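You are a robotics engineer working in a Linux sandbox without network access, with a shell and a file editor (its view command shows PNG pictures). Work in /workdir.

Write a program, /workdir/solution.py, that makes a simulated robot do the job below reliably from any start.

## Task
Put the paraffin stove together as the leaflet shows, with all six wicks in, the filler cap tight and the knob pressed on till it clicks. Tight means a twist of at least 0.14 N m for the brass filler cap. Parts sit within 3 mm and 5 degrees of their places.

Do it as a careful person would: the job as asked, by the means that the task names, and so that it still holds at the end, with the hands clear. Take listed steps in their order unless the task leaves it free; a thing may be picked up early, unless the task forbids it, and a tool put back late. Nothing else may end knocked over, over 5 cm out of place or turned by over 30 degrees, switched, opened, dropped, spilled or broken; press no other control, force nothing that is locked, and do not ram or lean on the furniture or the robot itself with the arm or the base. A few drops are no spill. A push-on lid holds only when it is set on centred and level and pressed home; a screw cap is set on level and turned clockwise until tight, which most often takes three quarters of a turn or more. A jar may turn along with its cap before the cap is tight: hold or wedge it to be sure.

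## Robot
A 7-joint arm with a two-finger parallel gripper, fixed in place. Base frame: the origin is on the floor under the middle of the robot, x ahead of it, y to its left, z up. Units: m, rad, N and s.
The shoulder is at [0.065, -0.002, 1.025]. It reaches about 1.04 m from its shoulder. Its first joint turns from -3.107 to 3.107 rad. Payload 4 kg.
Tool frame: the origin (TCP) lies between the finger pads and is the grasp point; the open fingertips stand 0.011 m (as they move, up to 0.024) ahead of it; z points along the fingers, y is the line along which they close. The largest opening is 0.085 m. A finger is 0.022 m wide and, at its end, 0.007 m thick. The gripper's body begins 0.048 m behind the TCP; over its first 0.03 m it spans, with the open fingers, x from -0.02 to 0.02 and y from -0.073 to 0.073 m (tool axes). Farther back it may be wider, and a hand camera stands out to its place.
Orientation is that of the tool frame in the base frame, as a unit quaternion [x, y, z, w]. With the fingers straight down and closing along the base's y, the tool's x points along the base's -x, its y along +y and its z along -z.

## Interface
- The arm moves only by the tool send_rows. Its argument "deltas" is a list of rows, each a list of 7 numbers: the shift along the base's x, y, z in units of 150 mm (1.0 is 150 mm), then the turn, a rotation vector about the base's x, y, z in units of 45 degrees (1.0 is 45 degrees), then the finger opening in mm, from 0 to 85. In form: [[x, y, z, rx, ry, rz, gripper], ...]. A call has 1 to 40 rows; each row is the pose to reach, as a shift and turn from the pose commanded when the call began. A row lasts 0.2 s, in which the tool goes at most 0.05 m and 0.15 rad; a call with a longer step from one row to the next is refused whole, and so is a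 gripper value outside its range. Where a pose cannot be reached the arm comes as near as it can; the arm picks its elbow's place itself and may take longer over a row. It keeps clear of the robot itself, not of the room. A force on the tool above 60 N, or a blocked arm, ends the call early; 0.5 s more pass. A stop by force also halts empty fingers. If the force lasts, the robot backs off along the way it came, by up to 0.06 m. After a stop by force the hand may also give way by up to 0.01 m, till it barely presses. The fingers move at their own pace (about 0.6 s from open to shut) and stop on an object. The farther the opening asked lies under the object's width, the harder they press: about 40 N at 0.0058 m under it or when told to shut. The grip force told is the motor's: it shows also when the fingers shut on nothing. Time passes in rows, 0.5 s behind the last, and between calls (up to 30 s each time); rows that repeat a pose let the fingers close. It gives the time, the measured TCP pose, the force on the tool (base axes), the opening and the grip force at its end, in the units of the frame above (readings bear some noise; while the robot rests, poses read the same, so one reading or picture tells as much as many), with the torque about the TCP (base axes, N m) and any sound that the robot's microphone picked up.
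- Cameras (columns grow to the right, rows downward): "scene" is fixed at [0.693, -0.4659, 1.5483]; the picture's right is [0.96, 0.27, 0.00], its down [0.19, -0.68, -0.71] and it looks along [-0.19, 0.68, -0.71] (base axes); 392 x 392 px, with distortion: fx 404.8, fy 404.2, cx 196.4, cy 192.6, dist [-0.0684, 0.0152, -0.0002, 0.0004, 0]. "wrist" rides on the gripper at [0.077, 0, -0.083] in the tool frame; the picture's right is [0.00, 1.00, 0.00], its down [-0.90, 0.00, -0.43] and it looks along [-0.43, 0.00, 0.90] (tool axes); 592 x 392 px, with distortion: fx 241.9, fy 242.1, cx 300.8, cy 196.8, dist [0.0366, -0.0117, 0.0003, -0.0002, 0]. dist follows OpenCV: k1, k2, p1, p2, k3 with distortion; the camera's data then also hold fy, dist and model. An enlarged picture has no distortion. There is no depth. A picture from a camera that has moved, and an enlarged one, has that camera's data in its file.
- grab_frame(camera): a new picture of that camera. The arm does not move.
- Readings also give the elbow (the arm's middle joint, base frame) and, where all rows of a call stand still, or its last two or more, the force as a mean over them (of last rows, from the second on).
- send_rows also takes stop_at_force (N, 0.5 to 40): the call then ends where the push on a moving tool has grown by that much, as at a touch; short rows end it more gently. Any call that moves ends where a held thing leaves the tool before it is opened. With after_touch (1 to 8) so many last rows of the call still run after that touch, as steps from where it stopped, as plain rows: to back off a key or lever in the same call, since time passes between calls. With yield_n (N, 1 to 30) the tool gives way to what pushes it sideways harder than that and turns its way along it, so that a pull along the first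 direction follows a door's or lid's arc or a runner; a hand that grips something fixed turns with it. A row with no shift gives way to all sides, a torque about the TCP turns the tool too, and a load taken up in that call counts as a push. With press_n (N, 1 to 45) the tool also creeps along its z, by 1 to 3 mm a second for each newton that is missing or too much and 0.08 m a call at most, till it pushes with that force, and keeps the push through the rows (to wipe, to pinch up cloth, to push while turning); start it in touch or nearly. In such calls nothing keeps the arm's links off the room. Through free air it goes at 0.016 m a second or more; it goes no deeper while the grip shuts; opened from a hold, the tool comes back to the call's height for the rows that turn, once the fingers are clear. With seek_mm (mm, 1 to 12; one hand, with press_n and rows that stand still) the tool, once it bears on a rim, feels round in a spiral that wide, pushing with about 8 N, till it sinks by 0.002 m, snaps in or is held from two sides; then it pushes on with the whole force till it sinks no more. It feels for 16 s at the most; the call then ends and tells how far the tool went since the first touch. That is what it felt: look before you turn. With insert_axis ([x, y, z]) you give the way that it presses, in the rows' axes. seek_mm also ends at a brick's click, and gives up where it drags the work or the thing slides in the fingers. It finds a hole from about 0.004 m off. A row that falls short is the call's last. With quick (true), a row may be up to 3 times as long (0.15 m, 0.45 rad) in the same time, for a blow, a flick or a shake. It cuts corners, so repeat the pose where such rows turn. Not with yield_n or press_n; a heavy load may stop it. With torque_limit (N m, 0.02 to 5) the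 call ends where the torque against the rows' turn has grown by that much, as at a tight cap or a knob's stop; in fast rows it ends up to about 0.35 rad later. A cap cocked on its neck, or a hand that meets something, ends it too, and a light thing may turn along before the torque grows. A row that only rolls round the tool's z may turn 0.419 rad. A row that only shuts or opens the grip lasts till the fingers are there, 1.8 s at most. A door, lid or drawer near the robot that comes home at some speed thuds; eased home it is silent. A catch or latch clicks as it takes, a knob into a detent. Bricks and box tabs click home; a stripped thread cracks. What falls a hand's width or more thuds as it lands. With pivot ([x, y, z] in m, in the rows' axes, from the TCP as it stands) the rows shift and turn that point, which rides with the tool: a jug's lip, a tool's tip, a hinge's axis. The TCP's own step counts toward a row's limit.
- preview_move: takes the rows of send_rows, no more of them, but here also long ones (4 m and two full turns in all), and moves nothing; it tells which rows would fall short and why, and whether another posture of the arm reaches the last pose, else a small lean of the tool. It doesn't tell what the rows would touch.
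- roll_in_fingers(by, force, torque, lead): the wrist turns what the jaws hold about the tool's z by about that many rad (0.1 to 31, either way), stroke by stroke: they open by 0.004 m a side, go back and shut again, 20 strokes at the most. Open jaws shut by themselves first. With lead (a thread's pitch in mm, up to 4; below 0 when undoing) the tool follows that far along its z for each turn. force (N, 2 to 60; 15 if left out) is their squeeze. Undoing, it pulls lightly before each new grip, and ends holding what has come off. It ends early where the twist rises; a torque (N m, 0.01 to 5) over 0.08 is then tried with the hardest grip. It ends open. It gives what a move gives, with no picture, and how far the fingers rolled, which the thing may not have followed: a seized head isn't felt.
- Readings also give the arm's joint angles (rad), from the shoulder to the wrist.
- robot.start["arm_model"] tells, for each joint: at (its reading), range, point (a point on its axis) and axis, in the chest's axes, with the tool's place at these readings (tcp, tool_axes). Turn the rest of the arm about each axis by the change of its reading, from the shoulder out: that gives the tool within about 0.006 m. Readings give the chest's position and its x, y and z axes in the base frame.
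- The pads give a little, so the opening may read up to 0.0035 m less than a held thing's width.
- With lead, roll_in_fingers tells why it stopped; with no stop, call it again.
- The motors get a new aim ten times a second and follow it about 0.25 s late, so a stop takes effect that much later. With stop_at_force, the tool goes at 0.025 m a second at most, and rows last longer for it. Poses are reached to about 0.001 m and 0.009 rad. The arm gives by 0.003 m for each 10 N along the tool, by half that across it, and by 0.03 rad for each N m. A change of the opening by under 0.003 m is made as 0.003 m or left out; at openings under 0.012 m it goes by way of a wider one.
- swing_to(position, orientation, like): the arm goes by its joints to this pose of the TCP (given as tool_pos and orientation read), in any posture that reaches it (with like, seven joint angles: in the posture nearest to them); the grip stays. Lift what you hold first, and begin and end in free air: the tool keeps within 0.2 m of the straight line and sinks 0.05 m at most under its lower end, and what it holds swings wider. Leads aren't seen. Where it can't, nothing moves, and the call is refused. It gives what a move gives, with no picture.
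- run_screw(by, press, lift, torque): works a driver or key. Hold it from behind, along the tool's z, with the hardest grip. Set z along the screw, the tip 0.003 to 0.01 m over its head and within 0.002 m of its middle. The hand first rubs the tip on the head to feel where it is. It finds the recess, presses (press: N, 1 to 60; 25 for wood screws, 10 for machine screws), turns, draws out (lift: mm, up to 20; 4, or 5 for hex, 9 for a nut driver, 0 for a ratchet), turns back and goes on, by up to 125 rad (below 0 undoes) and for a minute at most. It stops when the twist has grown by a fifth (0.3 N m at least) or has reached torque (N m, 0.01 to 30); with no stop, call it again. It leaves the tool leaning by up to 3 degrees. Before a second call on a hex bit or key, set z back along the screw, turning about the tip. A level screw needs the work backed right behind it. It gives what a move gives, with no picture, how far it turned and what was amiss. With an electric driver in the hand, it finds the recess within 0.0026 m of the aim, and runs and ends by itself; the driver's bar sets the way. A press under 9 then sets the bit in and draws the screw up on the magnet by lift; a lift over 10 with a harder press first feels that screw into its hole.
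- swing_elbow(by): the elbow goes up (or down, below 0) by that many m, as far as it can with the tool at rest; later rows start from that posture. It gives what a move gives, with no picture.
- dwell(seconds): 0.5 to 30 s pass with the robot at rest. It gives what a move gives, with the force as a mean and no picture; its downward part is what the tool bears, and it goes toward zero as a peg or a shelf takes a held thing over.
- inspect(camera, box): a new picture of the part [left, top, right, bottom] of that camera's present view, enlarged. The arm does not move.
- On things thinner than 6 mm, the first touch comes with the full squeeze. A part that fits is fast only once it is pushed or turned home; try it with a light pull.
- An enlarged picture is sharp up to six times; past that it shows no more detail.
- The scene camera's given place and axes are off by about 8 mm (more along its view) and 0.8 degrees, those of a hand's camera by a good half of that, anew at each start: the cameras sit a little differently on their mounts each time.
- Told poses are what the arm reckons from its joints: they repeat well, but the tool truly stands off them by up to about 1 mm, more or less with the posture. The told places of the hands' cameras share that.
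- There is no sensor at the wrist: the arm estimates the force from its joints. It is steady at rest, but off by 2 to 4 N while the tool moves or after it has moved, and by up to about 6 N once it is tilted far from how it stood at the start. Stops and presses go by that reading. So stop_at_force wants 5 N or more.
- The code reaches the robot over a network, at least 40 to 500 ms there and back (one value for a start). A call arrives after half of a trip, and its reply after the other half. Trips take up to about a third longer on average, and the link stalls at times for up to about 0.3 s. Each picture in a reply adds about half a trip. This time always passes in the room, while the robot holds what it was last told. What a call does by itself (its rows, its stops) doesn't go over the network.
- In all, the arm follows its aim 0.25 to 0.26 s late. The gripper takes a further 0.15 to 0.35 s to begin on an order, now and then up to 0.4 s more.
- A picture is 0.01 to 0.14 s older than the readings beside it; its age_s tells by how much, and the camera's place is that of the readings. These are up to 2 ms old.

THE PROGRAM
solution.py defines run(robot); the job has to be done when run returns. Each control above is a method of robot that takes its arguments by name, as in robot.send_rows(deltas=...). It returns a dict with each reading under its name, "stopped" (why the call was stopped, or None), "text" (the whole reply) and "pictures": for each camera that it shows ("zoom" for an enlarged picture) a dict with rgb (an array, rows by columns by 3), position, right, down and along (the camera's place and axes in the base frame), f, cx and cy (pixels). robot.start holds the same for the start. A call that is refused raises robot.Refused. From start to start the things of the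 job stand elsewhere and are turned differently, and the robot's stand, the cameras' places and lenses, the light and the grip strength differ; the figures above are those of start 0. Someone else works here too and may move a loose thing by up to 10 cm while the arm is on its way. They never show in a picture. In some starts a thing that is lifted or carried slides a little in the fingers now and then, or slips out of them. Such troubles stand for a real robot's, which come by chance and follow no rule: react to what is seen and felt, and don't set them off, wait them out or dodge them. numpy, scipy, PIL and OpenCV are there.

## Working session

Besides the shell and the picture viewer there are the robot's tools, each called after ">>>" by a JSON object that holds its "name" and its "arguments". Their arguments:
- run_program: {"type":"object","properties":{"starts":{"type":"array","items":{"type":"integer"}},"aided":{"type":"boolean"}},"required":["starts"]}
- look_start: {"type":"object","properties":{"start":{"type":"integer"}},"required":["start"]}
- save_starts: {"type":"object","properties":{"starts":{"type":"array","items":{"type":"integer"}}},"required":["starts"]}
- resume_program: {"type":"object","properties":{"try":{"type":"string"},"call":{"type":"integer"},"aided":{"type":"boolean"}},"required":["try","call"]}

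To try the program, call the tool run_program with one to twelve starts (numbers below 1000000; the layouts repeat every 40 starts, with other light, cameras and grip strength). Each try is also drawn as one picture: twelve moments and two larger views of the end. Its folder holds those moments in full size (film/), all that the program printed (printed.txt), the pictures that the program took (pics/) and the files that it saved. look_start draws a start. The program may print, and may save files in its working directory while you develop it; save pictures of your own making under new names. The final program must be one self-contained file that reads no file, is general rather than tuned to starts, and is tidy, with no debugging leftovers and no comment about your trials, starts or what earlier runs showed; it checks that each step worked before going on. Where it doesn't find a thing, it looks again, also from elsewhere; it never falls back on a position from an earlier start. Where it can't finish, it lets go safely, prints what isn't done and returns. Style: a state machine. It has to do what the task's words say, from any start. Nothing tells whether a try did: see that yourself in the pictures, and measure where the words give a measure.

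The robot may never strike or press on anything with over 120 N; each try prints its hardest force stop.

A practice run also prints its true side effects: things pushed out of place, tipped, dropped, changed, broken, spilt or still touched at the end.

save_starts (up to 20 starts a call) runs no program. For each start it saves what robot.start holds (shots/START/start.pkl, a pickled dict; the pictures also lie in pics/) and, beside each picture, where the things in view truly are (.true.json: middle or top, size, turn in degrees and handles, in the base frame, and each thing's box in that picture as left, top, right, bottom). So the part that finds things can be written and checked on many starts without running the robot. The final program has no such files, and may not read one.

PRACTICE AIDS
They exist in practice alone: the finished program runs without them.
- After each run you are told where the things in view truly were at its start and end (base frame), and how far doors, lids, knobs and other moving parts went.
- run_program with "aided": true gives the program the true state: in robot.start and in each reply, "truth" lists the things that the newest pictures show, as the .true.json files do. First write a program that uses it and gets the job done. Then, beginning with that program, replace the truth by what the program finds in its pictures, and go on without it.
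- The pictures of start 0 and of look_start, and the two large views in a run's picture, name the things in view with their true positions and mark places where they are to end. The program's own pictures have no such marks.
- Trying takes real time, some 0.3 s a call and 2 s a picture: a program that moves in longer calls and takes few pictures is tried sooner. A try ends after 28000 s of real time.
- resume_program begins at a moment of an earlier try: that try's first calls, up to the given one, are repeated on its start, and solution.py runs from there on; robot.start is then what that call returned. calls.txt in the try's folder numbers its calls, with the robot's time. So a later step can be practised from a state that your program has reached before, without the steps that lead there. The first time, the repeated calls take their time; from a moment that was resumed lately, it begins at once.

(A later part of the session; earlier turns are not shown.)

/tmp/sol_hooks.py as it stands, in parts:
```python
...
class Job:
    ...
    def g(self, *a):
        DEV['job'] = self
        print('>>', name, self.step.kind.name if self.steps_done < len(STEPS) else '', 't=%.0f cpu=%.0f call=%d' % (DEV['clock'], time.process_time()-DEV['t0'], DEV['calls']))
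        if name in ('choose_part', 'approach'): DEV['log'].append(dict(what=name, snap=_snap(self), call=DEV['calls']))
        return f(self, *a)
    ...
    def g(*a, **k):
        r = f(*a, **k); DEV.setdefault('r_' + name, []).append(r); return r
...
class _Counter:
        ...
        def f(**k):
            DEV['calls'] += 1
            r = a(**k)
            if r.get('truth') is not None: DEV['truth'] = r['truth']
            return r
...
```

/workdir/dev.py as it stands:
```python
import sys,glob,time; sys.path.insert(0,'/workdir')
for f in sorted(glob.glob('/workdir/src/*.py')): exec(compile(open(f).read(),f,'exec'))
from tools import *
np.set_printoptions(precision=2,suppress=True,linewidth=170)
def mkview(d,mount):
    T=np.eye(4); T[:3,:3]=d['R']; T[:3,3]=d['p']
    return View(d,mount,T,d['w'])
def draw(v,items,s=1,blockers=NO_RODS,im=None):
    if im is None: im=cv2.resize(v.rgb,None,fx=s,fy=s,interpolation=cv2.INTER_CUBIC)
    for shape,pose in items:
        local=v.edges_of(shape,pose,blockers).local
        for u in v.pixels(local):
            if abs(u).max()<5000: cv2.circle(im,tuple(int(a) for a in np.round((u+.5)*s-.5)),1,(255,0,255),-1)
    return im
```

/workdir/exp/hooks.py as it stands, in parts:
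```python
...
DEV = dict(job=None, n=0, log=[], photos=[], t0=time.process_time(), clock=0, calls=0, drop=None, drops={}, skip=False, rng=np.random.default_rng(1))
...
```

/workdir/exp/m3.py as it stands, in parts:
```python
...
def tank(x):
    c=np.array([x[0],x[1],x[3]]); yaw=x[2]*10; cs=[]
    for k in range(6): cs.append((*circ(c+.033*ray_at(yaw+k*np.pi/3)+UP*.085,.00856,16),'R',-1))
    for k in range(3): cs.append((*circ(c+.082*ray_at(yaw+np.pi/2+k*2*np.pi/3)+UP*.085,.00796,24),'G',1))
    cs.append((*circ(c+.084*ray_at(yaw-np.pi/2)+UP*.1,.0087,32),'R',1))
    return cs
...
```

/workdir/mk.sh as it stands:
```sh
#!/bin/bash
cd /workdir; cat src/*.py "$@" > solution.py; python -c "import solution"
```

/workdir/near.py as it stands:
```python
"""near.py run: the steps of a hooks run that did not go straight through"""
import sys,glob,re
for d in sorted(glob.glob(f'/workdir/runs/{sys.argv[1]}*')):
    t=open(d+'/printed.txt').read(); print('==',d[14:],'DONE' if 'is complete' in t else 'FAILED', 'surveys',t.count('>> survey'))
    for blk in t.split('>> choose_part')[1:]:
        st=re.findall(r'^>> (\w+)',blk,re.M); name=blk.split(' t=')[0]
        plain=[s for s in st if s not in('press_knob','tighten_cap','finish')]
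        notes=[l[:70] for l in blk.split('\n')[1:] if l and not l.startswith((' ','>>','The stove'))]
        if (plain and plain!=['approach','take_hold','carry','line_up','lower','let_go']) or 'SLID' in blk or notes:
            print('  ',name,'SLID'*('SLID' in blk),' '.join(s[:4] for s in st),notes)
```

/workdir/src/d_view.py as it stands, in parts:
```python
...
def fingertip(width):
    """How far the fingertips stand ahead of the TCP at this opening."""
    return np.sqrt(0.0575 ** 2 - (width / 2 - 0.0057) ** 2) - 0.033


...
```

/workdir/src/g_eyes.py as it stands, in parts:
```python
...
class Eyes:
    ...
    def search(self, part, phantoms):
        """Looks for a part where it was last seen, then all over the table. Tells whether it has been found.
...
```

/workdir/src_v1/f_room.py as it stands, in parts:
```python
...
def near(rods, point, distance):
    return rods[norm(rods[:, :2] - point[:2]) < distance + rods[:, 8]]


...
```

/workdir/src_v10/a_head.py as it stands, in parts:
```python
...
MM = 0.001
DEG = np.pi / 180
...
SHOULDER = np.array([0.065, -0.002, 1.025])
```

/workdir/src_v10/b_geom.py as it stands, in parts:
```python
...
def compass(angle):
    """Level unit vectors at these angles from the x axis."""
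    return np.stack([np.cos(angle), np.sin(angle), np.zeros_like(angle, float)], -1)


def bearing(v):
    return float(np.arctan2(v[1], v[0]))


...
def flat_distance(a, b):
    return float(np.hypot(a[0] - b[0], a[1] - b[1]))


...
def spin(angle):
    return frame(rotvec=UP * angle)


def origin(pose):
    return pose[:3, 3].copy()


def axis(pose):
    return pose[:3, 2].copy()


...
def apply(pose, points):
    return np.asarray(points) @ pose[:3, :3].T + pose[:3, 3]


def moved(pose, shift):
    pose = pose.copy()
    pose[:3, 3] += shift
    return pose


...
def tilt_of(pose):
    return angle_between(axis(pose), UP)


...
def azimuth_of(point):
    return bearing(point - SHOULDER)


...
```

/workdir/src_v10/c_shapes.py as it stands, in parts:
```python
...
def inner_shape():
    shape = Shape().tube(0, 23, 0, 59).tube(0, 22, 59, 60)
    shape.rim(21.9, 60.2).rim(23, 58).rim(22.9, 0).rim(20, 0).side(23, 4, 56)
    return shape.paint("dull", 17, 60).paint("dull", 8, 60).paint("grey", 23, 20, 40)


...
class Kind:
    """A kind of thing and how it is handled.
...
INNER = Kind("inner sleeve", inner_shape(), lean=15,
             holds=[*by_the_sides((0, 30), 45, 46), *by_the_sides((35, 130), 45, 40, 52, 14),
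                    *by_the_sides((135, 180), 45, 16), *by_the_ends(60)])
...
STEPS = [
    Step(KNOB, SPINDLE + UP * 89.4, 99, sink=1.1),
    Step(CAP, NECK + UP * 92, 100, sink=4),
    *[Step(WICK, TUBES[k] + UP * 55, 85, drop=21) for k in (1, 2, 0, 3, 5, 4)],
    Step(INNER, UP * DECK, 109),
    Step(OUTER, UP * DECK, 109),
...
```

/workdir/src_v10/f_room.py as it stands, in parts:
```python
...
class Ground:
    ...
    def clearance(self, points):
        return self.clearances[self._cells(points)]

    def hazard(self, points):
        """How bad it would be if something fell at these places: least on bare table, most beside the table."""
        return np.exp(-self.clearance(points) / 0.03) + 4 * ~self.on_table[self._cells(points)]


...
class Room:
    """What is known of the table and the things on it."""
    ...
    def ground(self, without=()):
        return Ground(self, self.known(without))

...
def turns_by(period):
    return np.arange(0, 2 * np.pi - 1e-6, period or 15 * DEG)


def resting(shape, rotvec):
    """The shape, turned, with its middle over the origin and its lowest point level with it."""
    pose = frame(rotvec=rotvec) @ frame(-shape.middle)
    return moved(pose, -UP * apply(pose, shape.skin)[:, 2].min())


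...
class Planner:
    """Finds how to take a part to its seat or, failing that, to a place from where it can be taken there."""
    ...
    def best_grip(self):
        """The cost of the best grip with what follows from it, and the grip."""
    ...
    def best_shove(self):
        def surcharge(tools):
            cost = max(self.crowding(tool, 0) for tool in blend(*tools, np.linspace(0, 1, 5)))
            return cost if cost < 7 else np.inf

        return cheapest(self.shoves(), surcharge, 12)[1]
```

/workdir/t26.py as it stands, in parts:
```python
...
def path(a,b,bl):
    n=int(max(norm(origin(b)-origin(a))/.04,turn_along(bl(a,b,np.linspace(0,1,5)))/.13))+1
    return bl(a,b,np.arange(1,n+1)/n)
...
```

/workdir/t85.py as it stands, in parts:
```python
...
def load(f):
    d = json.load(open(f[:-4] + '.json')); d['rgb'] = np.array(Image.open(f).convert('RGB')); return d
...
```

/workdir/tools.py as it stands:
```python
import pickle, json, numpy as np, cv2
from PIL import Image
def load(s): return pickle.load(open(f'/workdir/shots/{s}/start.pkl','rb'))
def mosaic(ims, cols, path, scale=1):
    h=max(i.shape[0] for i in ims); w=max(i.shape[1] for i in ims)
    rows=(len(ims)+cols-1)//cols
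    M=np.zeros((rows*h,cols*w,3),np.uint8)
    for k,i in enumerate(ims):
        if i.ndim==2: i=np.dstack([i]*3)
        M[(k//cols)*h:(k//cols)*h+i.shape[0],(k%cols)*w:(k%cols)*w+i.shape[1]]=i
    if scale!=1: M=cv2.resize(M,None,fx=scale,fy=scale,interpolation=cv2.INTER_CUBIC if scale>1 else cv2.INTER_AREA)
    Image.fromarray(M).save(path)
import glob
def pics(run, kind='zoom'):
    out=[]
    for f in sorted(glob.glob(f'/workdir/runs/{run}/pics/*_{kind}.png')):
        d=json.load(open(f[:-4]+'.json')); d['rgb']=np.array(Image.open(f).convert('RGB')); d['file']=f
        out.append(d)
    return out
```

```bash
cd /workdir && python near.py 041 | cut -c1-900; awk '/>> choose_part inner/,0' runs/041_start247/printed.txt | cut -c1-230 | head -40
```

```text
== 041_start240 DONE surveys 1
    top ring  appr take carr carr line lowe let_ []
    pan support  appr take carr line carr line lowe let_ []
== 041_start241 DONE surveys 1
    inner sleeve SLID appr take carr line lowe let_ []
    outer sleeve SLID appr take carr line lowe let_ []
== 041_start242 DONE surveys 1
    top ring  appr take carr carr line lowe let_ []
== 041_start243 DONE surveys 1
    top ring  appr reco sear appr take carr carr line lowe let_ ['approach: the top ring is not where it was']
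== 041_start244 DONE surveys 1
    pan support  appr take carr line carr line lowe let_ []
== 041_start245 DONE surveys 2
    top ring  appr take carr carr line lowe let_ []
== 041_start246 DONE surveys 1
    wick  appr take carr reco sear appr take carr line lowe let_ ['carry: the part has left the fingers']
    leg SLID appr take carr reco sear appr take carr carr line lowe let_ ['carry: the part has left the fingers']
    top ring  appr take carr carr line lowe let_ []
== 041_start247 FAILED surveys 1
    wick  appr take carr reco sear appr take carr line lowe let_ ['carry: the part has left the fingers']
    inner sleeve  appr take carr reco sear appr take reco sear appr make shov give ['carry: the part has left the fingers', 'take_hold: the fingers did not close on the inner sleeve', 'shove: the inner sleeve lies where the hand cannot get at it', 'Not done: inner sleeve, outer sleeve, chimney, leg, leg, leg, top ring']
== 041_start248 FAILED surveys 1
    filler cap SLID appr take carr reco sear appr take carr set_ sear appr take carr reco sear appr take carr carr line lowe line lowe let_ tigh ['carry: the part has left the fingers', 'carry: the part has left the fingers']
    leg  appr take carr reco sear appr take carr line lowe let_ ['carry: the part has left the fingers']
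    leg  appr take carr reco sear appr take reco sear appr take reco sear appr take reco sear appr make shov sear appr make shov sear appr make shov sear appr make shov sear appr make shov sear appr make shov sear appr take reco sear appr take reco sear give ['carry: the part has left the fingers', 'take_hold: the fingers did not close on the leg', 'take_hold: the fingers did not close on the leg', 'take_hold: the fingers did not close on the leg', 'take_hold: the fingers did not close on the leg', 'take_hold: the fingers did not close on the leg', 'search: the leg is not to be seen', 'Not done: leg, top ring, pan support']
== 041_start249 DONE surveys 1
    outer sleeve  appr reco sear appr take carr line lowe let_ ['approach: the outer sleeve is not where it was']
    leg SLID appr take carr line lowe let_ []
    leg  appr take carr line carr carr line lowe let_ []
>> choose_part inner sleeve t=595 cpu=200 call=267
>> approach inner sleeve t=595 cpu=200 call=267
      grip cost 0.20 (15, 0, 0, 0) rel -18 pitch 15 roll 0 crowd 0.0 open 14 (683.7 26.8 0.0) tilt 0.0 dir 0 yaw 0.0
      measure_loose v [114] score 0.82 (683.5 26.8 -0.0) tilt 0.0 dir 0 yaw 0.0 | T-e [-0.5  0.2 -0.6] tilt 0 yaw 45.0
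      measure_loose v [115] score 0.83 (683.5 26.8 -0.1) tilt 0.0 dir 0 yaw 0.0 | T-e [-0.5  0.2 -0.5] tilt 0 yaw 45.0
>> take_hold inner sleeve t=602 cpu=202 call=271
>> carry inner sleeve t=609 cpu=202 call=274
      setting cost 0.01 seat rel 1 pitch 15 roll -0 (583.6 284.7 85.0) tilt 0.0 dir 18 yaw 44.4
   !! stopped in row 6: the held thing left the tool; the commanded pose is now the measured one | None | F [ 0.2  0.4 -3.1] w 34.3 tcp [679.3  28.4 853.7] q [ 0.2  0.7  0.2  1.4 -0.   0.7 -0.3] []
carry: the part has left the fingers
>> recover inner sleeve t=611 cpu=203 call=275
   !!  | thud, thud, thud | F [ 0.5  0.8 -3.3] w 54.5 tcp [679.5  28.  853.8] q [ 0.2  0.7  0.2  1.4 -0.   0.7 -0.3] []
>> search inner sleeve t=618 cpu=203 call=278
      measure_stove v [116] scores 0.72 (583.8 284.4 0.0) tilt 0.0 dir 0 yaw -45.6 | T-e [-0.5  0.4 -0.6] tilt 0 yaw -45.0
      locate v [117, 118, 119] candidates 6 cpu 265
      confirm v [120, 121, 122] LOCATE inner sleeve score 0.38 size 206 (644.3 98.1 60.4) tilt 66.5 dir -122 yaw -62.1 | T-e [-709.8 -616.8 -783. ] tilt 0 yaw 51.0
      confirm v [123, 124, 125] LOCATE inner sleeve score 0.42 size 256 (613.2 66.1 77.7) tilt 147.3 dir 49 yaw -107.4 | T-e [-703.9 -620.3 -763.1] tilt 0 yaw 51.0
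      confirm v [126, 127, 128] LOCATE inner sleeve score 0.32 size 262 (617.0 72.5 124.3) tilt 163.2 dir -26 yaw 2.0 | T-e [-704.9 -610.8 -806.2] tilt 0 yaw 51.0
      locate v [129, 130, 131] candidates 2 cpu 334
      confirm v [132, 133, 134] LOCATE inner sleeve score 0.32 size 268 (616.1 70.9 126.2) tilt 167.9 dir -115 yaw -19.8 | T-e [-693.4 -607.2 -807.4] tilt 0 yaw 51.0
      confirm v [135, 136, 137] LOCATE inner sleeve score 0.28 size 258 (645.6 62.6 76.7) tilt 5.7 dir 110 yaw -0.1 | T-e [-724.6 -607.3 -817.1] tilt 0 yaw 51.0
>> approach inner sleeve t=817 cpu=341 call=336
      grip cost 20.54 (115, 3, 0, 2) rel 53 pitch -33 roll 8 crowd 3.6 open 14 (613.2 66.1 77.7) tilt 147.3 dir 49 yaw -107.4
      measure_loose v [138] score 0.40 (604.7 71.1 77.7) tilt 147.3 dir 49 yaw -107.2 | T-e [-695.3 -625.3 -763. ] tilt 0 yaw 51.0
      measure_loose v [139] score 0.38 (603.9 74.8 77.7) tilt 147.3 dir 53 yaw -103.0 | T-e [-693.6 -629.8 -763. ] tilt 0 yaw 51.0
>> take_hold inner sleeve t=835 cpu=348 call=340
take_hold: the fingers did not close on the inner sleeve
>> recover inner sleeve t=841 cpu=348 call=343
>> search inner sleeve t=848 cpu=348 call=346
      measure_stove v [140] scores 0.73 (583.5 284.2 0.0) tilt 0.0 dir 0 yaw -45.6 | T-e [-0.2  0.5 -0.6] tilt 0 yaw -45.0
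      locate v [141, 142, 143] candidates 4 cpu 421
      confirm v [144, 145, 146] LOCATE inner sleeve score 0.34 size 271 (597.3 48.9 101.1) tilt 115.9 dir 48 yaw -71.0 | T-e [-695.2 -611.1 -798.6] tilt 0 yaw 51.0
      confirm v [147, 148, 149] LOCATE inner sleeve score 0.37 size 260 (620.0 76.6 102.7) tilt 154.6 dir 136 yaw 120.4 | T-e [-690.8 -627.6 -786.2] tilt 0 yaw 51.0
      confirm v [150, 151, 152] LOCATE inner sleeve score 0.33 size 221 (607.4 100.0 65.3) tilt 169.8 dir -172 yaw 0.4 | T-e [-682.2 -641.3 -746.4] tilt 0 yaw 51.0
      locate v [153, 154, 155] candidates 3 cpu 496
      confirm v [156, 157, 158] LOCATE inner sleeve score 0.43 size 275 (594.2 93.9 95.2) tilt 121.8 dir -24 yaw 119.0 | T-e [-697.4 -625.4 -790. ] tilt 0 yaw 51.0
      confirm v [159, 160, 161] LOCATE inner sleeve score 0.36 size 141 (619.4 67.7 70.0) tilt 0.0 dir 77 yaw -1.2 | T-e [-699.4 -609.7 -810.6] tilt 0 yaw 51.0
      confirm v [162, 163, 164] LOCATE inner sleeve score 0.25 size 259 (582.7 97.7 136.5) tilt 170.9 dir 22 yaw -0.1 | T-e [-667.1 -641.5 -817.5] tilt 0 yaw 51.0
      locate v [177, 178, 179] candidates 4 cpu 579
      confirm v [180, 181, 182] LOCATE inner sleeve score 0.32 size 250 (610.4 101.1 70.1) tilt 163.9 dir -14 yaw 1.1 | T-e [-698.5 -641.2 -751.9] tilt 0 yaw 51.0
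```

```bash
cd /workdir && grep -B3 -A3 "left the tool" runs/041_start24[678]/printed.txt | grep -E "left the tool|>> carry|thud" | cut -d/ -f2- | sed 's/printed.txt//; s/stopped in row//; s/the held thing left the tool; the commanded pose is now the measured one/LEFT/' | cut -c1-150; ls runs/041_start247/film; python - <<'EOF'
import numpy as np,cv2,glob
from PIL import Image
fs=sorted(glob.glob('/workdir/runs/041_start247/pics/*_zoom.png')); gs=sorted(glob.glob('/workdir/runs/041_start248/pics/*_zoom.png'))
import re
t=open('/workdir/runs/041_start248/printed.txt').read().split('>> choose_part leg')[-1]
L=[l[:190] for l in t.split('\n') if re.search('LOCATE|grip cost|SHOVE|^take|measure_loose',l)]
print('\n'.join(L[:14]))
EOF
```

```text
041_start246/->> carry wick t=334 cpu=140 call=149
041_start246/:   !!  10: LEFT | thud | F [-0.7  0.  -1. ] w 0.0 tcp [260.4 325.2 930.9] q [ 0.8  0.2 -0.2  2.   0.1  0.7 -0.2] []
041_start246/->> carry leg t=694 cpu=224 call=336
041_start246/:   !!  7: LEFT | thud | F [-2.5  1.4 -1.8] w 0.0 tcp [ 449.   475.  1081.5] q [ 0.9  0.4  0.2  1.3 -0.2  1.1  0.2] []
041_start247/->> carry wick t=427 cpu=143 call=198
041_start247/:   !!  6: LEFT | None | F [ 0.2 -0.9 -0.3] w 0.0 tcp [386.7 428.9 849.7] q [ 0.7  0.7 -0.3  1.6  0.2  0.8 -0.1] []
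041_start247/->> carry inner sleeve t=609 cpu=202 call=274
041_start247/:   !!  6: LEFT | None | F [ 0.2  0.4 -3.1] w 34.3 tcp [679.3  28.4 853.7] q [ 0.2  0.7  0.2  1.4 -0.   0.7 -0.3] []
041_start247/-   !!  | thud, thud, thud | F [ 0.5  0.8 -3.3] w 54.5 tcp [679.5  28.  853.8] q [ 0.2  0.7  0.2  1.4 -0.   0.7 -0.3] []
041_start248/->> carry filler cap t=146 cpu=113 call=75
041_start248/:   !!  5: LEFT | None | F [ 2.   3.1 -1. ] w 0.0 tcp [576.4  88.5 808.8] q [ 0.2  0.8  0.   1.5 -0.   0.8 -0.1] []
041_start248/->> carry filler cap t=316 cpu=147 call=141
041_start248/:   !!  20: LEFT | None | F [-0.1  3.3 -0.9] w 0.0 tcp [556.9 198.8 829.4] q [-0.3  1.  -0.5  1.5 -0.4  0.9  0.4] []
041_start248/->> carry leg t=795 cpu=230 call=413
041_start248/:   !!  5: LEFT | thud | F [ 1.   1.1 -1. ] w 0.0 tcp [ 431.2  557.1 1082.1] q [ 0.8  0.7 -0.3  0.9  0.2  1.3  0.1] []
041_start248/->> carry leg t=1686 cpu=528 call=719
041_start248/:   !!  5: LEFT | None | F [ 0.1  0.9 -1.8] w 0.0 tcp [240.9 704.3 806.1] q [ 1.2  1.1 -0.3  1.   0.4  0.9  1.5] []
00_0s.png
01_32s.png
02_107s.png
03_173s.png
04_311s.png
05_436s.png
06_626s.png
07_961s.png
08_1291s.png
09_1626s.png
10_1919s.png
11_2225s.png
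      grip cost 19.03 (85, 4, 0, 2) rel 96 pitch -4 roll 15 crowd 0.0 open 7 (255.1 707.3 5.9) tilt 88.7 dir 172 yaw 76.6
      measure_loose v [281] score 0.68 (255.0 706.8 5.9) tilt 88.7 dir 172 yaw 76.8 | T-e [-1.2 -0.4  1.4] tilt 89 yaw 85.0
      measure_loose v [282] score 0.69 (254.9 706.8 5.9) tilt 88.7 dir 172 yaw 76.8 | T-e [-1.1 -0.4  1.4] tilt 89 yaw 85.0
      confirm v [287, 288, 289] LOCATE leg score 0.67 size 259 (260.1 709.8 4.9) tilt 88.6 dir 171 yaw 74.6 | T-e [-0.5 -1.2  2.2] tilt 89 yaw -104.0
      grip cost 20.79 (85, 2, 0, 2) rel 87 pitch -3 roll 30 crowd 0.7 open 7 (260.1 709.8 4.9) tilt 88.6 dir 171 yaw 74.6
      measure_loose v [290] score 0.72 (260.0 709.9 4.9) tilt 88.6 dir 171 yaw 74.8 | T-e [-0.3 -1.1  2.2] tilt 89 yaw -104.0
      measure_loose v [291] score 0.70 (260.1 709.9 5.0) tilt 88.6 dir 171 yaw 74.7 | T-e [-0.5 -1.2  2.2] tilt 89 yaw -104.0
take_hold: the fingers did not close on the leg
      confirm v [296, 297, 298] LOCATE leg score 0.61 size 260 (259.6 706.3 5.8) tilt 88.3 dir 167 yaw 72.4 | T-e [-1.  -1.9  1. ] tilt 89 yaw 80.0
      grip cost 18.96 (90, 3, 0, 2) rel 88 pitch 2 roll 15 crowd 2.2 open 14 (259.6 706.3 5.8) tilt 88.3 dir 167 yaw 72.4
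      measure_loose v [299] score 0.71 (259.0 705.7 5.8) tilt 88.3 dir 167 yaw 72.6 | T-e [-0.4 -0.9  1. ] tilt 89 yaw 80.0
      measure_loose v [300] score 0.69 (259.2 705.4 5.8) tilt 88.3 dir 167 yaw 72.5 | T-e [-0.5 -0.7  1. ] tilt 89 yaw 80.0
take_hold: the fingers did not close on the leg
      confirm v [305, 306, 307] LOCATE leg score 0.59 size 256 (263.4 713.7 0.6) tilt 84.2 dir 169 yaw 53.8 | T-e [-3.7 -1.1  0. ] tilt 89 yaw -108.0
```

```bash
cd /workdir && python - <<'EOF'
import re
t=open('/workdir/runs/041_start248/printed.txt').read().split('>> choose_part leg')[-1]
L=[re.sub(r'tilt \d+ yaw -?[\d.]+$| size \d+| yaw -?[\d.]+','',l.strip())[:150] for l in t.split('\n') if re.search('grip cost|SHOVE|^take|setting|!!|LOCATE leg score 0.[5-9]',l)]
print('\n'.join(L[:40]))
import numpy as np,cv2,glob
from PIL import Image
gs=sorted(glob.glob('/workdir/runs/041_start248/pics/*_zoom.png'))
ims=[]
for n in (282,284,288,291,297,300):
    im=cv2.resize(np.array(Image.open(gs[n]).convert('RGB')),(480,320),interpolation=cv2.INTER_AREA); im=np.clip(255*(im/255.)**.7,0,255).astype(np.uint8); cv2.putText(im,str(n),(4,18),0,.6,(255,255,0),2); ims.append(im)
Image.fromarray(np.vstack([np.hstack(ims[k:k+3]) for k in range(0,6,3)])).save('/workdir/tmp/seq.png')
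EOF
```

```text
grip cost 19.03 (85, 4, 0, 2) rel 96 pitch -4 roll 15 crowd 0.0 open 7 (255.1 707.3 5.9) tilt 88.7 dir 172
setting cost 11.10 ASIDE rel 113 pitch -4 roll 15 (359.2 642.5 6.0) tilt 88.7 dir 180
!! stopped in row 5: the held thing left the tool; the commanded pose is now the measured one | None | F [ 0.1  0.9 -1.8] w 0.0 tcp [240.9 704.3 806.1
confirm v [287, 288, 289] LOCATE leg score 0.67 (260.1 709.8 4.9) tilt 88.6 dir 171 | T-e [-0.5 -1.2  2.2] 
grip cost 20.79 (85, 2, 0, 2) rel 87 pitch -3 roll 30 crowd 0.7 open 7 (260.1 709.8 4.9) tilt 88.6 dir 171
take_hold: the fingers did not close on the leg
confirm v [296, 297, 298] LOCATE leg score 0.61 (259.6 706.3 5.8) tilt 88.3 dir 167 | T-e [-1.  -1.9  1. ] 
grip cost 18.96 (90, 3, 0, 2) rel 88 pitch 2 roll 15 crowd 2.2 open 14 (259.6 706.3 5.8) tilt 88.3 dir 167
take_hold: the fingers did not close on the leg
confirm v [305, 306, 307] LOCATE leg score 0.59 (263.4 713.7 0.6) tilt 84.2 dir 169 | T-e [-3.7 -1.1  0. ] 
grip cost 16.70 (-90, 2, 0, 2) rel -95 pitch -6 roll -15 crowd 0.8 open 14 (263.4 713.7 0.6) tilt 84.2 dir 169
take_hold: the fingers did not close on the leg
confirm v [314, 315, 316] LOCATE leg score 0.65 (262.3 718.7 4.9) tilt 88.3 dir 169 | T-e [-1.2 -1.8  0.9] 
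SHOVE rel 9 pitch 15 roll -2 [274.3 715.4 767.9] [-19.8   2.6   0. ]
confirm v [321, 322, 323] LOCATE leg score 0.57 (247.7 721.1 4.3) tilt 88.7 dir 168 | T-e [-0.6 -1.7  2. ] 
SHOVE rel -82 pitch -2 roll -15 [264.7 717.7 766.7] [-19.8   2.6   0. ]
confirm v [328, 329, 330] LOCATE leg score 0.52 (233.0 725.0 0.8) tilt 86.9 dir 169 | T-e [ 0.1 -1.6  3.3] 
SHOVE rel -20 pitch 14 roll -6 [ 93.4 760.3 773.4] [18.5 -7.7  0. ]
confirm v [473, 474, 475] LOCATE leg score 0.63 (246.5 716.2 5.0) tilt 88.5 dir 169 | T-e [-0.4 -1.2  1. ] 
SHOVE rel 98 pitch 2 roll 15 [263.4 712.2 766.7] [-19.8   2.6   0. ]
confirm v [480, 481, 482] LOCATE leg score 0.58 (231.6 718.5 5.6) tilt 88.8 dir 169 | T-e [-0.4 -1.3  0.9] 
SHOVE rel 11 pitch 15 roll 2 [109.8 719.6 767.9] [19.8  2.6  0. ]
confirm v [487, 488, 489] LOCATE leg score 0.56 (232.8 718.1 6.4) tilt 89.3 dir 164 | T-e [-0.2 -1.3  0.7] 
SHOVE rel -10 pitch 20 roll 8 [234.4 699.6 768.5] [-18.5   7.7   0. ]
confirm v [494, 495, 496] LOCATE leg score 0.53 (218.4 722.8 6.2) tilt 89.4 dir 164 | T-e [-0.8 -1.   1.1] 
confirm v [512, 513, 514] LOCATE leg score 0.50 (215.7 715.8 24.6) tilt 97.2 dir 161 | T-e [ 0.2  1.9 -8.2] 
grip cost 20.50 (90, 2, 0, 2) rel 77 pitch 1 roll 30 crowd 0.8 open 7 (218.4 722.8 6.2) tilt 89.4 dir 164
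take_hold: the fingers did not close on the leg
grip cost 3.23 (55, 1, 0, 0) rel 127 pitch -34 roll -15 crowd 0.0 open 14 (704.0 131.0 22.5) tilt 88.7 dir 144
take_hold: the fingers did not close on the leg
```

View /workdir/tmp/seq.png

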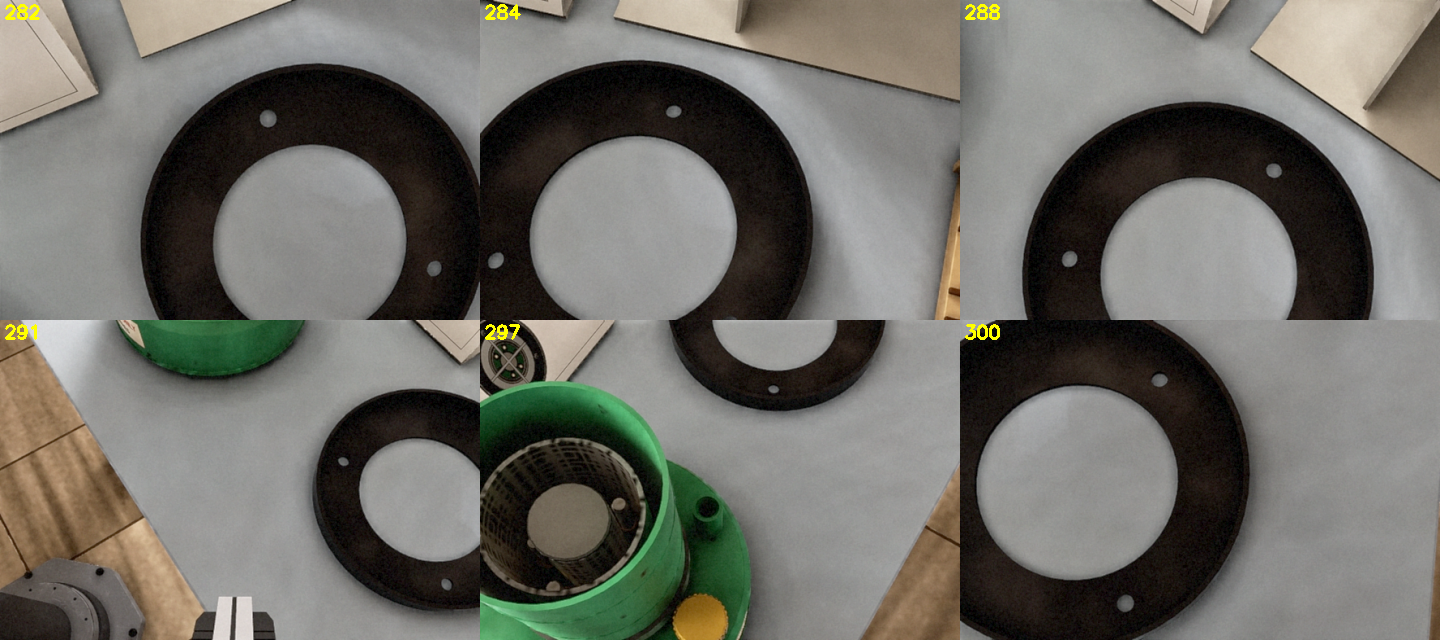

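```bash
cd /workdir && cat > seq.py <<'EOF'
"""seq.py RUN_startS n n n ...: the hooks' views by number"""
import sys,numpy as np,cv2,glob
from PIL import Image
gs=sorted(glob.glob('/workdir/runs/%s/pics/*_zoom.png'%sys.argv[1]),key=lambda f:int(f.split('/')[-1].split('_')[0]))
ims=[]
for n in map(int,sys.argv[2:]):
    im=cv2.resize(np.array(Image.open(gs[n]).convert('RGB')),(480,320),interpolation=cv2.INTER_AREA); im=np.clip(255*(im/255.)**.7,0,255).astype(np.uint8); cv2.putText(im,str(n),(4,18),0,.6,(255,255,0),2); ims.append(im)
while len(ims)%3: ims.append(ims[0]*0)
Image.fromarray(np.vstack([np.hstack(ims[k:k+3]) for k in range(0,len(ims),3)])).save('/workdir/tmp/seq.png')
EOF
python seq.py 041_start248 282 284 288 291 300 495
```

```text
(no output)
```

View /workdir/tmp/seq.png

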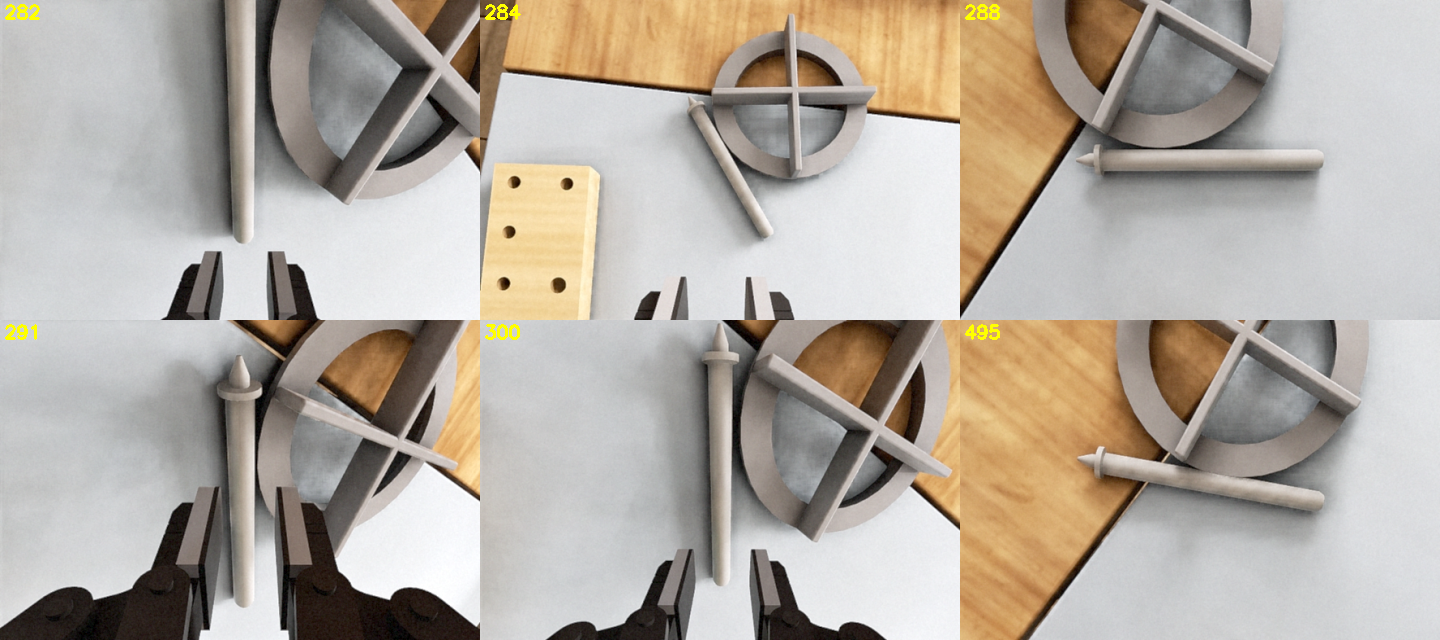

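```bash
cd /workdir && cat > t89.py <<'EOF'
"""how lying legs and wicks are gripped, all over the table"""
from dev import *
import time
from multiprocessing import Pool
def room_of(run,k=-1,what='approach'):
    D=pickle.load(open('/workdir/runs/%s/log.pkl'%run,'rb')); sn=[e for e in D['log'] if e['what']==what][k]['snap']
    r=Room(); r.table=sn['table']; r.clutter,r.free,r.map_points=D['clutter'],D['free'],D['map_points']; T=[r.tank,r.rack,*r.parts]
    for t,(p,b,s) in zip(T,sn['things']): t.pose=p; t.base=None if b is None else T[b]; t.step=None if s is None else STEPS[s]
    return r,T,sn
def depth(g,kind):
    """how far the pads reach past the part's axis, in mm, at best"""
    a,d=origin(g.held),axis(g.held); pts=a+np.linspace(0,2*kind.shape.extent,300)[:,None]*d
    ok=abs(pts[:,0])<.008
    return (fingertip(g.width)-pts[ok,2]).max()*1e3 if ok.any() else np.nan
def one(a):
    run,seed=a; rng=np.random.default_rng(seed)
    D=pickle.load(open('/workdir/runs/%s/log.pkl'%run,'rb')); L=[e for e in D['log'] if e['what']=='approach']
    want=13 if seed%2 else 7
    k=[i for i,e in enumerate(L) if e['snap']['done']==want][0]; r,T,sn=room_of(run,k); part=T[sn['part']]; part.base=None; g0=r.ground([part])
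    while True:
        spot=origin(r.tank.pose)+compass(rng.uniform(0,7))*rng.uniform(.11,.36)
        pose=moved(resting(part.shape,compass(rng.uniform(0,7))*part.kind.tilts[1]*DEG),spot)
        if g0.clearance(apply(pose,part.shape.skin)).min()>0.001 and flat_distance(spot,SHOULDER)>.62: break
    part.pose=pose; t=time.process_time(); P=Planner(r,part,STEPS[want],[],0); c,g=P.best_grip()
    sh=None if g else P.best_shove()
    return part.kind.name,flat_distance(spot,SHOULDER),c,(depth(g,part.kind),np.arcsin(g.tool[2,1])/DEG) if g else None,None if sh is None else (origin(sh[1])-origin(sh[0]))@compass(azimuth_of(spot))*1e3,time.process_time()-t
if __name__=='__main__':
    for k in (-13,-12,-11):
        r,T,sn=room_of('041_start248',k); part=T[sn['part']]; c,g=Planner(r,part,STEPS[sn['done']],[],0).best_grip()
        print(np.round(part.middle,3),'%.1f'%c,g and (g.family,'depth %.1f roll %.0f'%(depth(g,part.kind),np.arcsin(g.tool[2,1])/DEG)))
    R=Pool().map(one,[('041_start%d'%s,n+100*s) for s in (240,241,243,245,246,249) for n in range(16)])
    for name in ('leg','wick'):
        X=[x for x in R if x[0]==name]
        print(name,len(X),'firm',sum(1 for x in X if x[3] and x[3][0]>=2.5),'marginal',[(round(x[1],2),round(x[3][0],1),round(x[3][1])) for x in X if x[3] and x[3][0]<2.5],'shove',[(round(x[1],2),round(x[4])) for x in X if x[4] is not None],'none',[round(x[1],2) for x in X if not x[3] and x[4] is None],'cpu %.0f'%max(x[5] for x in X))
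EOF
nproc; timeout 560 python t89.py 2>&1 | sed 's/np.float64//g'
```

```text
2
[0.18 0.55 0.82] 0.4 ((15, 0, 0, 0), 'depth 26.9 roll 0')
[0.18 0.72 0.75] 19.0 ((85, 4, 0, 2), 'depth 1.2 roll 15')
[0.19 0.72 0.75] 20.8 ((85, 2, 0, 2), 'depth 0.7 roll 30')
leg 48 firm 32 marginal [(0.69, (2.4), -15), (0.68, (1.3), 15), (0.73, (1.5), 15), (0.75, (-0.0), 30), (0.72, (1.3), 15), (0.69, (0.4), -30), (0.69, (2.5), -15), (0.65, (1.2), 30), (0.69, (1.0), -15), (0.71, (0.8), -15)] shove [(0.73, 7)] none [0.77, 0.75, 0.63, 0.67, 0.73] cpu 11
wick 48 firm 10 marginal [(0.63, (1.9), 0), (0.73, (2.1), 0), (0.66, (2.1), 0), (0.76, (2.0), 0), (0.69, (2.1), 0), (0.67, (1.8), 0), (0.68, (2.4), 0), (0.67, (2.4), 0), (0.62, (2.4), 0)] shove [(0.72, 7), (0.78, -4), (0.77, -10), (0.76, 5), (0.85, 20), (0.64, 16), (0.73, -14), (0.72, -14), (0.63, 17), (0.77, -19), (0.63, 4), (0.63, 4), (0.78, 6), (0.68, 33), (0.68, 16)] none [0.79, 0.74, 0.76, 0.67, 0.64, 0.65, 0.65, 0.67, 0.66, 0.65, 0.71, 0.73, 0.7, 0.83] cpu 17
```

```bash
cd /workdir && python - <<'EOF'
import sys; sys.path.insert(0,'/workdir'); from sub import sub
sub('f_','''        if not self.kind.symmetry and tilt_of(pose) > 3 * DEG:
            pose = pose @ spin(bearing(pose[2]))
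''','''        turns = turns_by(self.kind.grip_turn)
        if not self.kind.symmetry and tilt_of(pose) > 3 * DEG:
            pose, turns = pose @ spin(bearing(pose[2])), np.r_[turns, np.multiply(SLIGHT_ROLLS, DEG)]
''')
sub('f_','''                for turn in turns_by(self.kind.grip_turn):
                    tool = pose''','''                for turn in turns:
                    tool = pose''')
sub('f_','''STEEPEST = 56 * DEG                     # between the fingers and the vertical
''','''STEEPEST = 56 * DEG                     # between the fingers and the vertical
SLIGHT_ROLLS = (-7, 7, 173, 187)        # degrees about a lying part, at which both fingers still get low beside it
EASY_RANGE = 0.68                       # from the shoulder; a part that lies farther off is hard to get at
''')
sub('f_','''                    cost += 0.1 * lift / MM + 3 * abs(tool[2, 1]) * (lift > 0)
''','''                    shallow = max(lift / MM - 6 - 6.5 * abs(tool[2, 0]), 0)
                    cost += 0.1 * lift / MM + 3 * abs(tool[2, 1]) * (lift > 0) + 5 * shallow
''')
sub('f_','''            cost = self.ground.hazard(self.part.middle + ahead * (length + 0.02)) - 400 * gain
''','''            far, then = (max(flat_distance(self.part.middle + ahead * way, SHOULDER), EASY_RANGE) for way in (0, length))
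            cost = self.ground.hazard(self.part.middle + ahead * (length + 0.02)) - 400 * gain - 100 * (far - then)
''')
EOF
./mk.sh; timeout 560 python t89.py 2>&1 | sed 's/np.float64//g'
```

```text
[0.18 0.55 0.82] 0.4 ((15, 0, 0, 0), 'depth 26.9 roll 0')
[0.18 0.72 0.75] 11.9 ((55, 3, 0, 2), 'depth 2.4 roll 7')
[0.19 0.72 0.75] 20.8 ((90, 4, 0, 2), 'depth 1.7 roll 7')
leg 48 firm 35 marginal [(0.75, (2.1), -7), (0.68, (2.4), -7), (0.72, (2.4), 7), (0.69, (2.5), -15), (0.69, (1.0), -15)] shove [(0.73, 7), (0.75, -19), (0.65, 0)] none [0.77, 0.75, 0.63, 0.67, 0.73] cpu 10
wick 48 firm 9 marginal [(0.63, (1.9), 0), (0.73, (2.1), 0), (0.73, (1.7), 7), (0.66, (2.1), 0), (0.76, (2.0), 0), (0.69, (2.1), 0), (0.73, (1.5), 7), (0.72, (1.8), 7), (0.67, (1.8), 0), (0.68, (2.4), 0), (0.63, (1.3), -7), (0.67, (2.4), 0), (0.62, (2.4), 0)] shove [(0.72, 7), (0.78, -4), (0.77, -10), (0.76, 5), (0.85, 20), (0.64, 16), (0.63, 17), (0.77, -19), (0.63, 4), (0.78, -40), (0.68, 33), (0.68, 16), (0.73, -15)] none [0.79, 0.74, 0.76, 0.67, 0.64, 0.65, 0.65, 0.67, 0.66, 0.65, 0.71, 0.7, 0.83] cpu 15
```

```bash
cd /workdir && python - <<'EOF'
import sys; sys.path.insert(0,'/workdir'); from sub import sub
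sub('c_','INNER = Kind("inner sleeve", inner_shape(), lean=15,','INNER = Kind("inner sleeve", inner_shape(), lean=0,')
sub('f_','''            far, then = (max(flat_distance(self.part.middle + ahead * way, SHOULDER), EASY_RANGE) for way in (0, length))
            cost = self.ground.hazard(self.part.middle + ahead * (length + 0.02)) - 400 * gain - 100 * (far - then)
''','''            ranges = [max(flat_distance(self.part.middle + ahead * way, SHOULDER), EASY_RANGE) for way in (0, length)]
            gain += (ranges[0] - ranges[1]) / 4
            cost = self.ground.hazard(self.part.middle + ahead * (length + 0.02)) - 400 * gain
''')
EOF
cat exp/drops2.py; cat > exp/drops3.py <<'EOF'
DEV['skip'] = True; DEV['seed'] = 77
DEV['drops'] = {k: 1 for k in (3, 6, 11, 12, 13)}
EOF
./mk.sh exp/hooks.py exp/drops3.py; awk 'length>120' src/*.py
```

```text
DEV['drops'] = {0: 1, 1: 1, 9: 1, 11: 1, 12: 1, 14: 1}; DEV['skip'] = True; DEV['seed'] = 5
```

>>> {"name": "run_program", "arguments": {"starts": [248,252,255,257], "aided": true}}

```text
start 248: the program ran to its end; ended at 2802 s after 1057 calls; force stops 0; side effects: none; picture: runs/042_start248/film.png
truly, at the start (base frame, m): stove tank middle [0.425, 0.431, 0.79], turned -43.0 degrees; cotton wick middle [0.092, 0.566, 0.772], turned -40.0 degrees; cotton wick middle [0.124, 0.539, 0.772], turned -40.0 degrees; cotton wick middle [0.156, 0.512, 0.772], turned -40.0 degrees; cotton wick middle [0.188, 0.485, 0.772], turned -40.0 degrees; cotton wick middle [0.22, 0.458, 0.772], turned -40.0 degrees; cotton wick middle [0.12, 0.6, 0.772], turned -40.0 degrees; stove leg middle [0.184, 0.545, 0.818], turned -40.0 degrees; stove leg middle [0.216, 0.518, 0.818], turned -40.0 degrees; stove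 leg middle [0.248, 0.491, 0.818], turned -40.0 degrees; inner burner sleeve middle [0.529, 0.145, 0.77], turned -118.0 degrees; outer burner sleeve middle [0.468, 0.224, 0.775], turned -47.0 degrees; green chimney middle [0.314, 0.598, 0.787], turned 30.0 degrees; black top ring middle [0.672, 0.233, 0.748], turned -45.0 degrees; pan support middle [0.177, 0.798, 0.755], turned -128.0 degrees; brass filler cap middle [0.575, 0.088, 0.748], turned -98.0 degrees
truly, at the end (base frame, m): stove tank middle [0.429, 0.425, 0.79], turned -48.0 degrees; cotton wick middle [0.397, 0.419, 0.822], turned -78.0 degrees; cotton wick middle [0.407, 0.45, 0.822], turned -63.0 degrees; cotton wick middle [0.451, 0.401, 0.822], turned -79.0 degrees; cotton wick middle [0.44, 0.457, 0.822], turned 33.0 degrees; cotton wick middle [0.461, 0.432, 0.822], turned -18.0 degrees; cotton wick middle [0.285, 0.522, 0.767], turned -77.0 degrees; stove leg middle [0.351, 0.451, 0.868], turned 70.0 degrees; stove leg middle [0.491, 0.48, 0.868], turned -50.0 degrees; stove leg middle [0.446, 0.345, 0.868], turned 37.0 degrees; inner burner sleeve middle [0.429, 0.426, 0.855], turned -77.0 degrees; outer burner sleeve middle [0.429, 0.425, 0.86], turned -37.0 degrees; green chimney middle [0.429, 0.426, 0.872], turned 12.0 degrees; black top ring middle [0.428, 0.426, 0.938], turned -49.0 degrees; pan support middle [0.428, 0.425, 0.941], turned -138.0 degrees; brass filler cap middle [0.366, 0.37, 0.837], turned -56.0 degrees

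start 252: the program ran to its end; ended at 1542 s after 592 calls; force stops 0; side effects: none; picture: runs/042_start252/film.png
truly, at the start (base frame, m): stove tank middle [0.45, 0.387, 0.79], turned -47.0 degrees; cotton wick middle [0.092, 0.496, 0.772], turned -45.0 degrees; cotton wick middle [0.122, 0.466, 0.772], turned -45.0 degrees; cotton wick middle [0.151, 0.436, 0.772], turned -45.0 degrees; cotton wick middle [0.181, 0.406, 0.772], turned -45.0 degrees; cotton wick middle [0.21, 0.376, 0.772], turned -45.0 degrees; cotton wick middle [0.124, 0.527, 0.772], turned -45.0 degrees; stove leg middle [0.182, 0.467, 0.818], turned -45.0 degrees; stove leg middle [0.212, 0.437, 0.818], turned -45.0 degrees; stove leg middle [0.241, 0.407, 0.818], turned -45.0 degrees; inner burner sleeve middle [0.507, 0.06, 0.77], turned 61.0 degrees; outer burner sleeve middle [0.493, 0.183, 0.775], turned -47.0 degrees; green chimney middle [0.316, 0.525, 0.787], turned 34.0 degrees; black top ring middle [0.69, 0.145, 0.748], turned -45.0 degrees; pan support middle [0.196, 0.728, 0.755], turned 136.0 degrees; brass filler cap middle [0.615, 0.013, 0.748], turned -23.0 degrees
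truly, at the end (base frame, m): stove tank middle [0.453, 0.383, 0.79], turned -51.0 degrees; cotton wick middle [0.421, 0.378, 0.822], turned -81.0 degrees; cotton wick middle [0.432, 0.409, 0.822], turned -51.0 degrees; cotton wick middle [0.474, 0.358, 0.822], turned -66.0 degrees; cotton wick middle [0.464, 0.413, 0.822], turned -36.0 degrees; cotton wick middle [0.485, 0.389, 0.822], turned -20.0 degrees; cotton wick middle [0.442, 0.352, 0.822], turned 113.0 degrees; stove leg middle [0.467, 0.302, 0.868], turned 143.0 degrees; stove leg middle [0.376, 0.412, 0.868], turned 96.0 degrees; stove leg middle [0.517, 0.435, 0.868], turned -69.0 degrees; inner burner sleeve middle [0.453, 0.384, 0.855], turned 85.0 degrees; outer burner sleeve middle [0.454, 0.383, 0.86], turned -25.0 degrees; green chimney middle [0.454, 0.384, 0.872], turned 13.0 degrees; black top ring middle [0.453, 0.384, 0.938], turned -51.0 degrees; pan support middle [0.454, 0.382, 0.941], turned 129.0 degrees; brass filler cap middle [0.388, 0.33, 0.837], turned 19.0 degrees

start 255: the program ran to its end; ended at 1466 s after 657 calls; force stops 0; side effects: none; picture: runs/042_start255/film.png
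truly, at the start (base frame, m): stove tank middle [0.548, 0.393, 0.79], turned -45.0 degrees; cotton wick middle [0.246, 0.535, 0.772], turned -55.0 degrees; cotton wick middle [0.27, 0.501, 0.772], turned -55.0 degrees; cotton wick middle [0.295, 0.466, 0.772], turned -55.0 degrees; cotton wick middle [0.319, 0.432, 0.772], turned -55.0 degrees; cotton wick middle [0.343, 0.398, 0.772], turned -55.0 degrees; cotton wick middle [0.282, 0.56, 0.772], turned -55.0 degrees; stove leg middle [0.331, 0.492, 0.818], turned -55.0 degrees; stove leg middle [0.355, 0.457, 0.818], turned -55.0 degrees; stove leg middle [0.379, 0.423, 0.818], turned -55.0 degrees; inner burner sleeve middle [0.631, 0.105, 0.77], turned -55.0 degrees; outer burner sleeve middle [0.568, 0.172, 0.775], turned 134.0 degrees; green chimney middle [0.419, 0.589, 0.787], turned -53.0 degrees; black top ring middle [0.762, 0.23, 0.748], turned -132.0 degrees; pan support middle [0.317, 0.755, 0.755], turned 170.0 degrees; brass filler cap middle [0.692, 0.053, 0.748], turned -26.0 degrees
truly, at the end (base frame, m): stove tank middle [0.547, 0.392, 0.79], turned -45.0 degrees; cotton wick middle [0.514, 0.384, 0.822], turned -90.0 degrees; cotton wick middle [0.524, 0.415, 0.822], turned -75.0 degrees; cotton wick middle [0.57, 0.368, 0.822], turned -91.0 degrees; cotton wick middle [0.556, 0.424, 0.822], turned 105.0 degrees; cotton wick middle [0.579, 0.401, 0.822], turned -16.0 degrees; cotton wick middle [0.538, 0.361, 0.822], turned 179.0 degrees; stove leg middle [0.568, 0.313, 0.868], turned 130.0 degrees; stove leg middle [0.468, 0.413, 0.868], turned -96.0 degrees; stove leg middle [0.605, 0.45, 0.868], turned -174.0 degrees; inner burner sleeve middle [0.547, 0.393, 0.855], turned -27.0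 degrees; outer burner sleeve middle [0.547, 0.392, 0.86], turned 150.0 degrees; green chimney middle [0.546, 0.391, 0.872], turned -69.0 degrees; black top ring middle [0.547, 0.393, 0.938], turned -166.0 degrees; pan support middle [0.547, 0.393, 0.941], turned 134.0 degrees; brass filler cap middle [0.487, 0.333, 0.837], turned 19.0 degrees

start 257: the program ran to its end; ended at 1544 s after 688 calls; force stops 0; side effects: none; picture: runs/042_start257/film.png
truly, at the start (base frame, m): stove tank middle [0.548, 0.322, 0.79], turned -45.0 degrees; cotton wick middle [0.234, 0.442, 0.772], turned -45.0 degrees; cotton wick middle [0.263, 0.413, 0.772], turned -45.0 degrees; cotton wick middle [0.293, 0.383, 0.772], turned -45.0 degrees; cotton wick middle [0.323, 0.354, 0.772], turned -45.0 degrees; cotton wick middle [0.353, 0.324, 0.772], turned -45.0 degrees; cotton wick middle [0.264, 0.474, 0.772], turned -45.0 degrees; stove leg middle [0.324, 0.415, 0.818], turned -45.0 degrees; stove leg middle [0.354, 0.385, 0.818], turned -45.0 degrees; stove leg middle [0.384, 0.356, 0.818], turned -45.0 degrees; inner burner sleeve middle [0.635, 0.021, 0.77], turned -44.0 degrees; outer burner sleeve middle [0.584, 0.125, 0.775], turned -45.0 degrees; green chimney middle [0.425, 0.487, 0.787], turned -52.0 degrees; black top ring middle [0.778, 0.127, 0.748], turned -45.0 degrees; pan support middle [0.236, 0.637, 0.755], turned 39.0 degrees; brass filler cap middle [0.715, -0.044, 0.748], turned -51.0 degrees
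truly, at the end (base frame, m): stove tank middle [0.551, 0.32, 0.79], turned -49.0 degrees; cotton wick middle [0.54, 0.289, 0.822], turned -79.0 degrees; cotton wick middle [0.572, 0.295, 0.822], turned -79.0 degrees; cotton wick middle [0.561, 0.352, 0.822], turned -79.0 degrees; cotton wick middle [0.519, 0.314, 0.822], turned 84.0 degrees; cotton wick middle [0.584, 0.327, 0.822], turned -78.0 degrees; cotton wick middle [0.528, 0.345, 0.822], turned -79.0 degrees; stove leg middle [0.473, 0.346, 0.868], turned -64.0 degrees; stove leg middle [0.567, 0.239, 0.868], turned 101.0 degrees; stove leg middle [0.612, 0.374, 0.868], turned -85.0 degrees; inner burner sleeve middle [0.551, 0.32, 0.855], turned -3.0 degrees; outer burner sleeve middle [0.551, 0.32, 0.86], turned -19.0 degrees; green chimney middle [0.551, 0.319, 0.872], turned 161.0 degrees; black top ring middle [0.552, 0.32, 0.938], turned -49.0 degrees; pan support middle [0.551, 0.321, 0.941], turned 41.0 degrees; brass filler cap middle [0.488, 0.264, 0.837], turned -23.0 degrees
```

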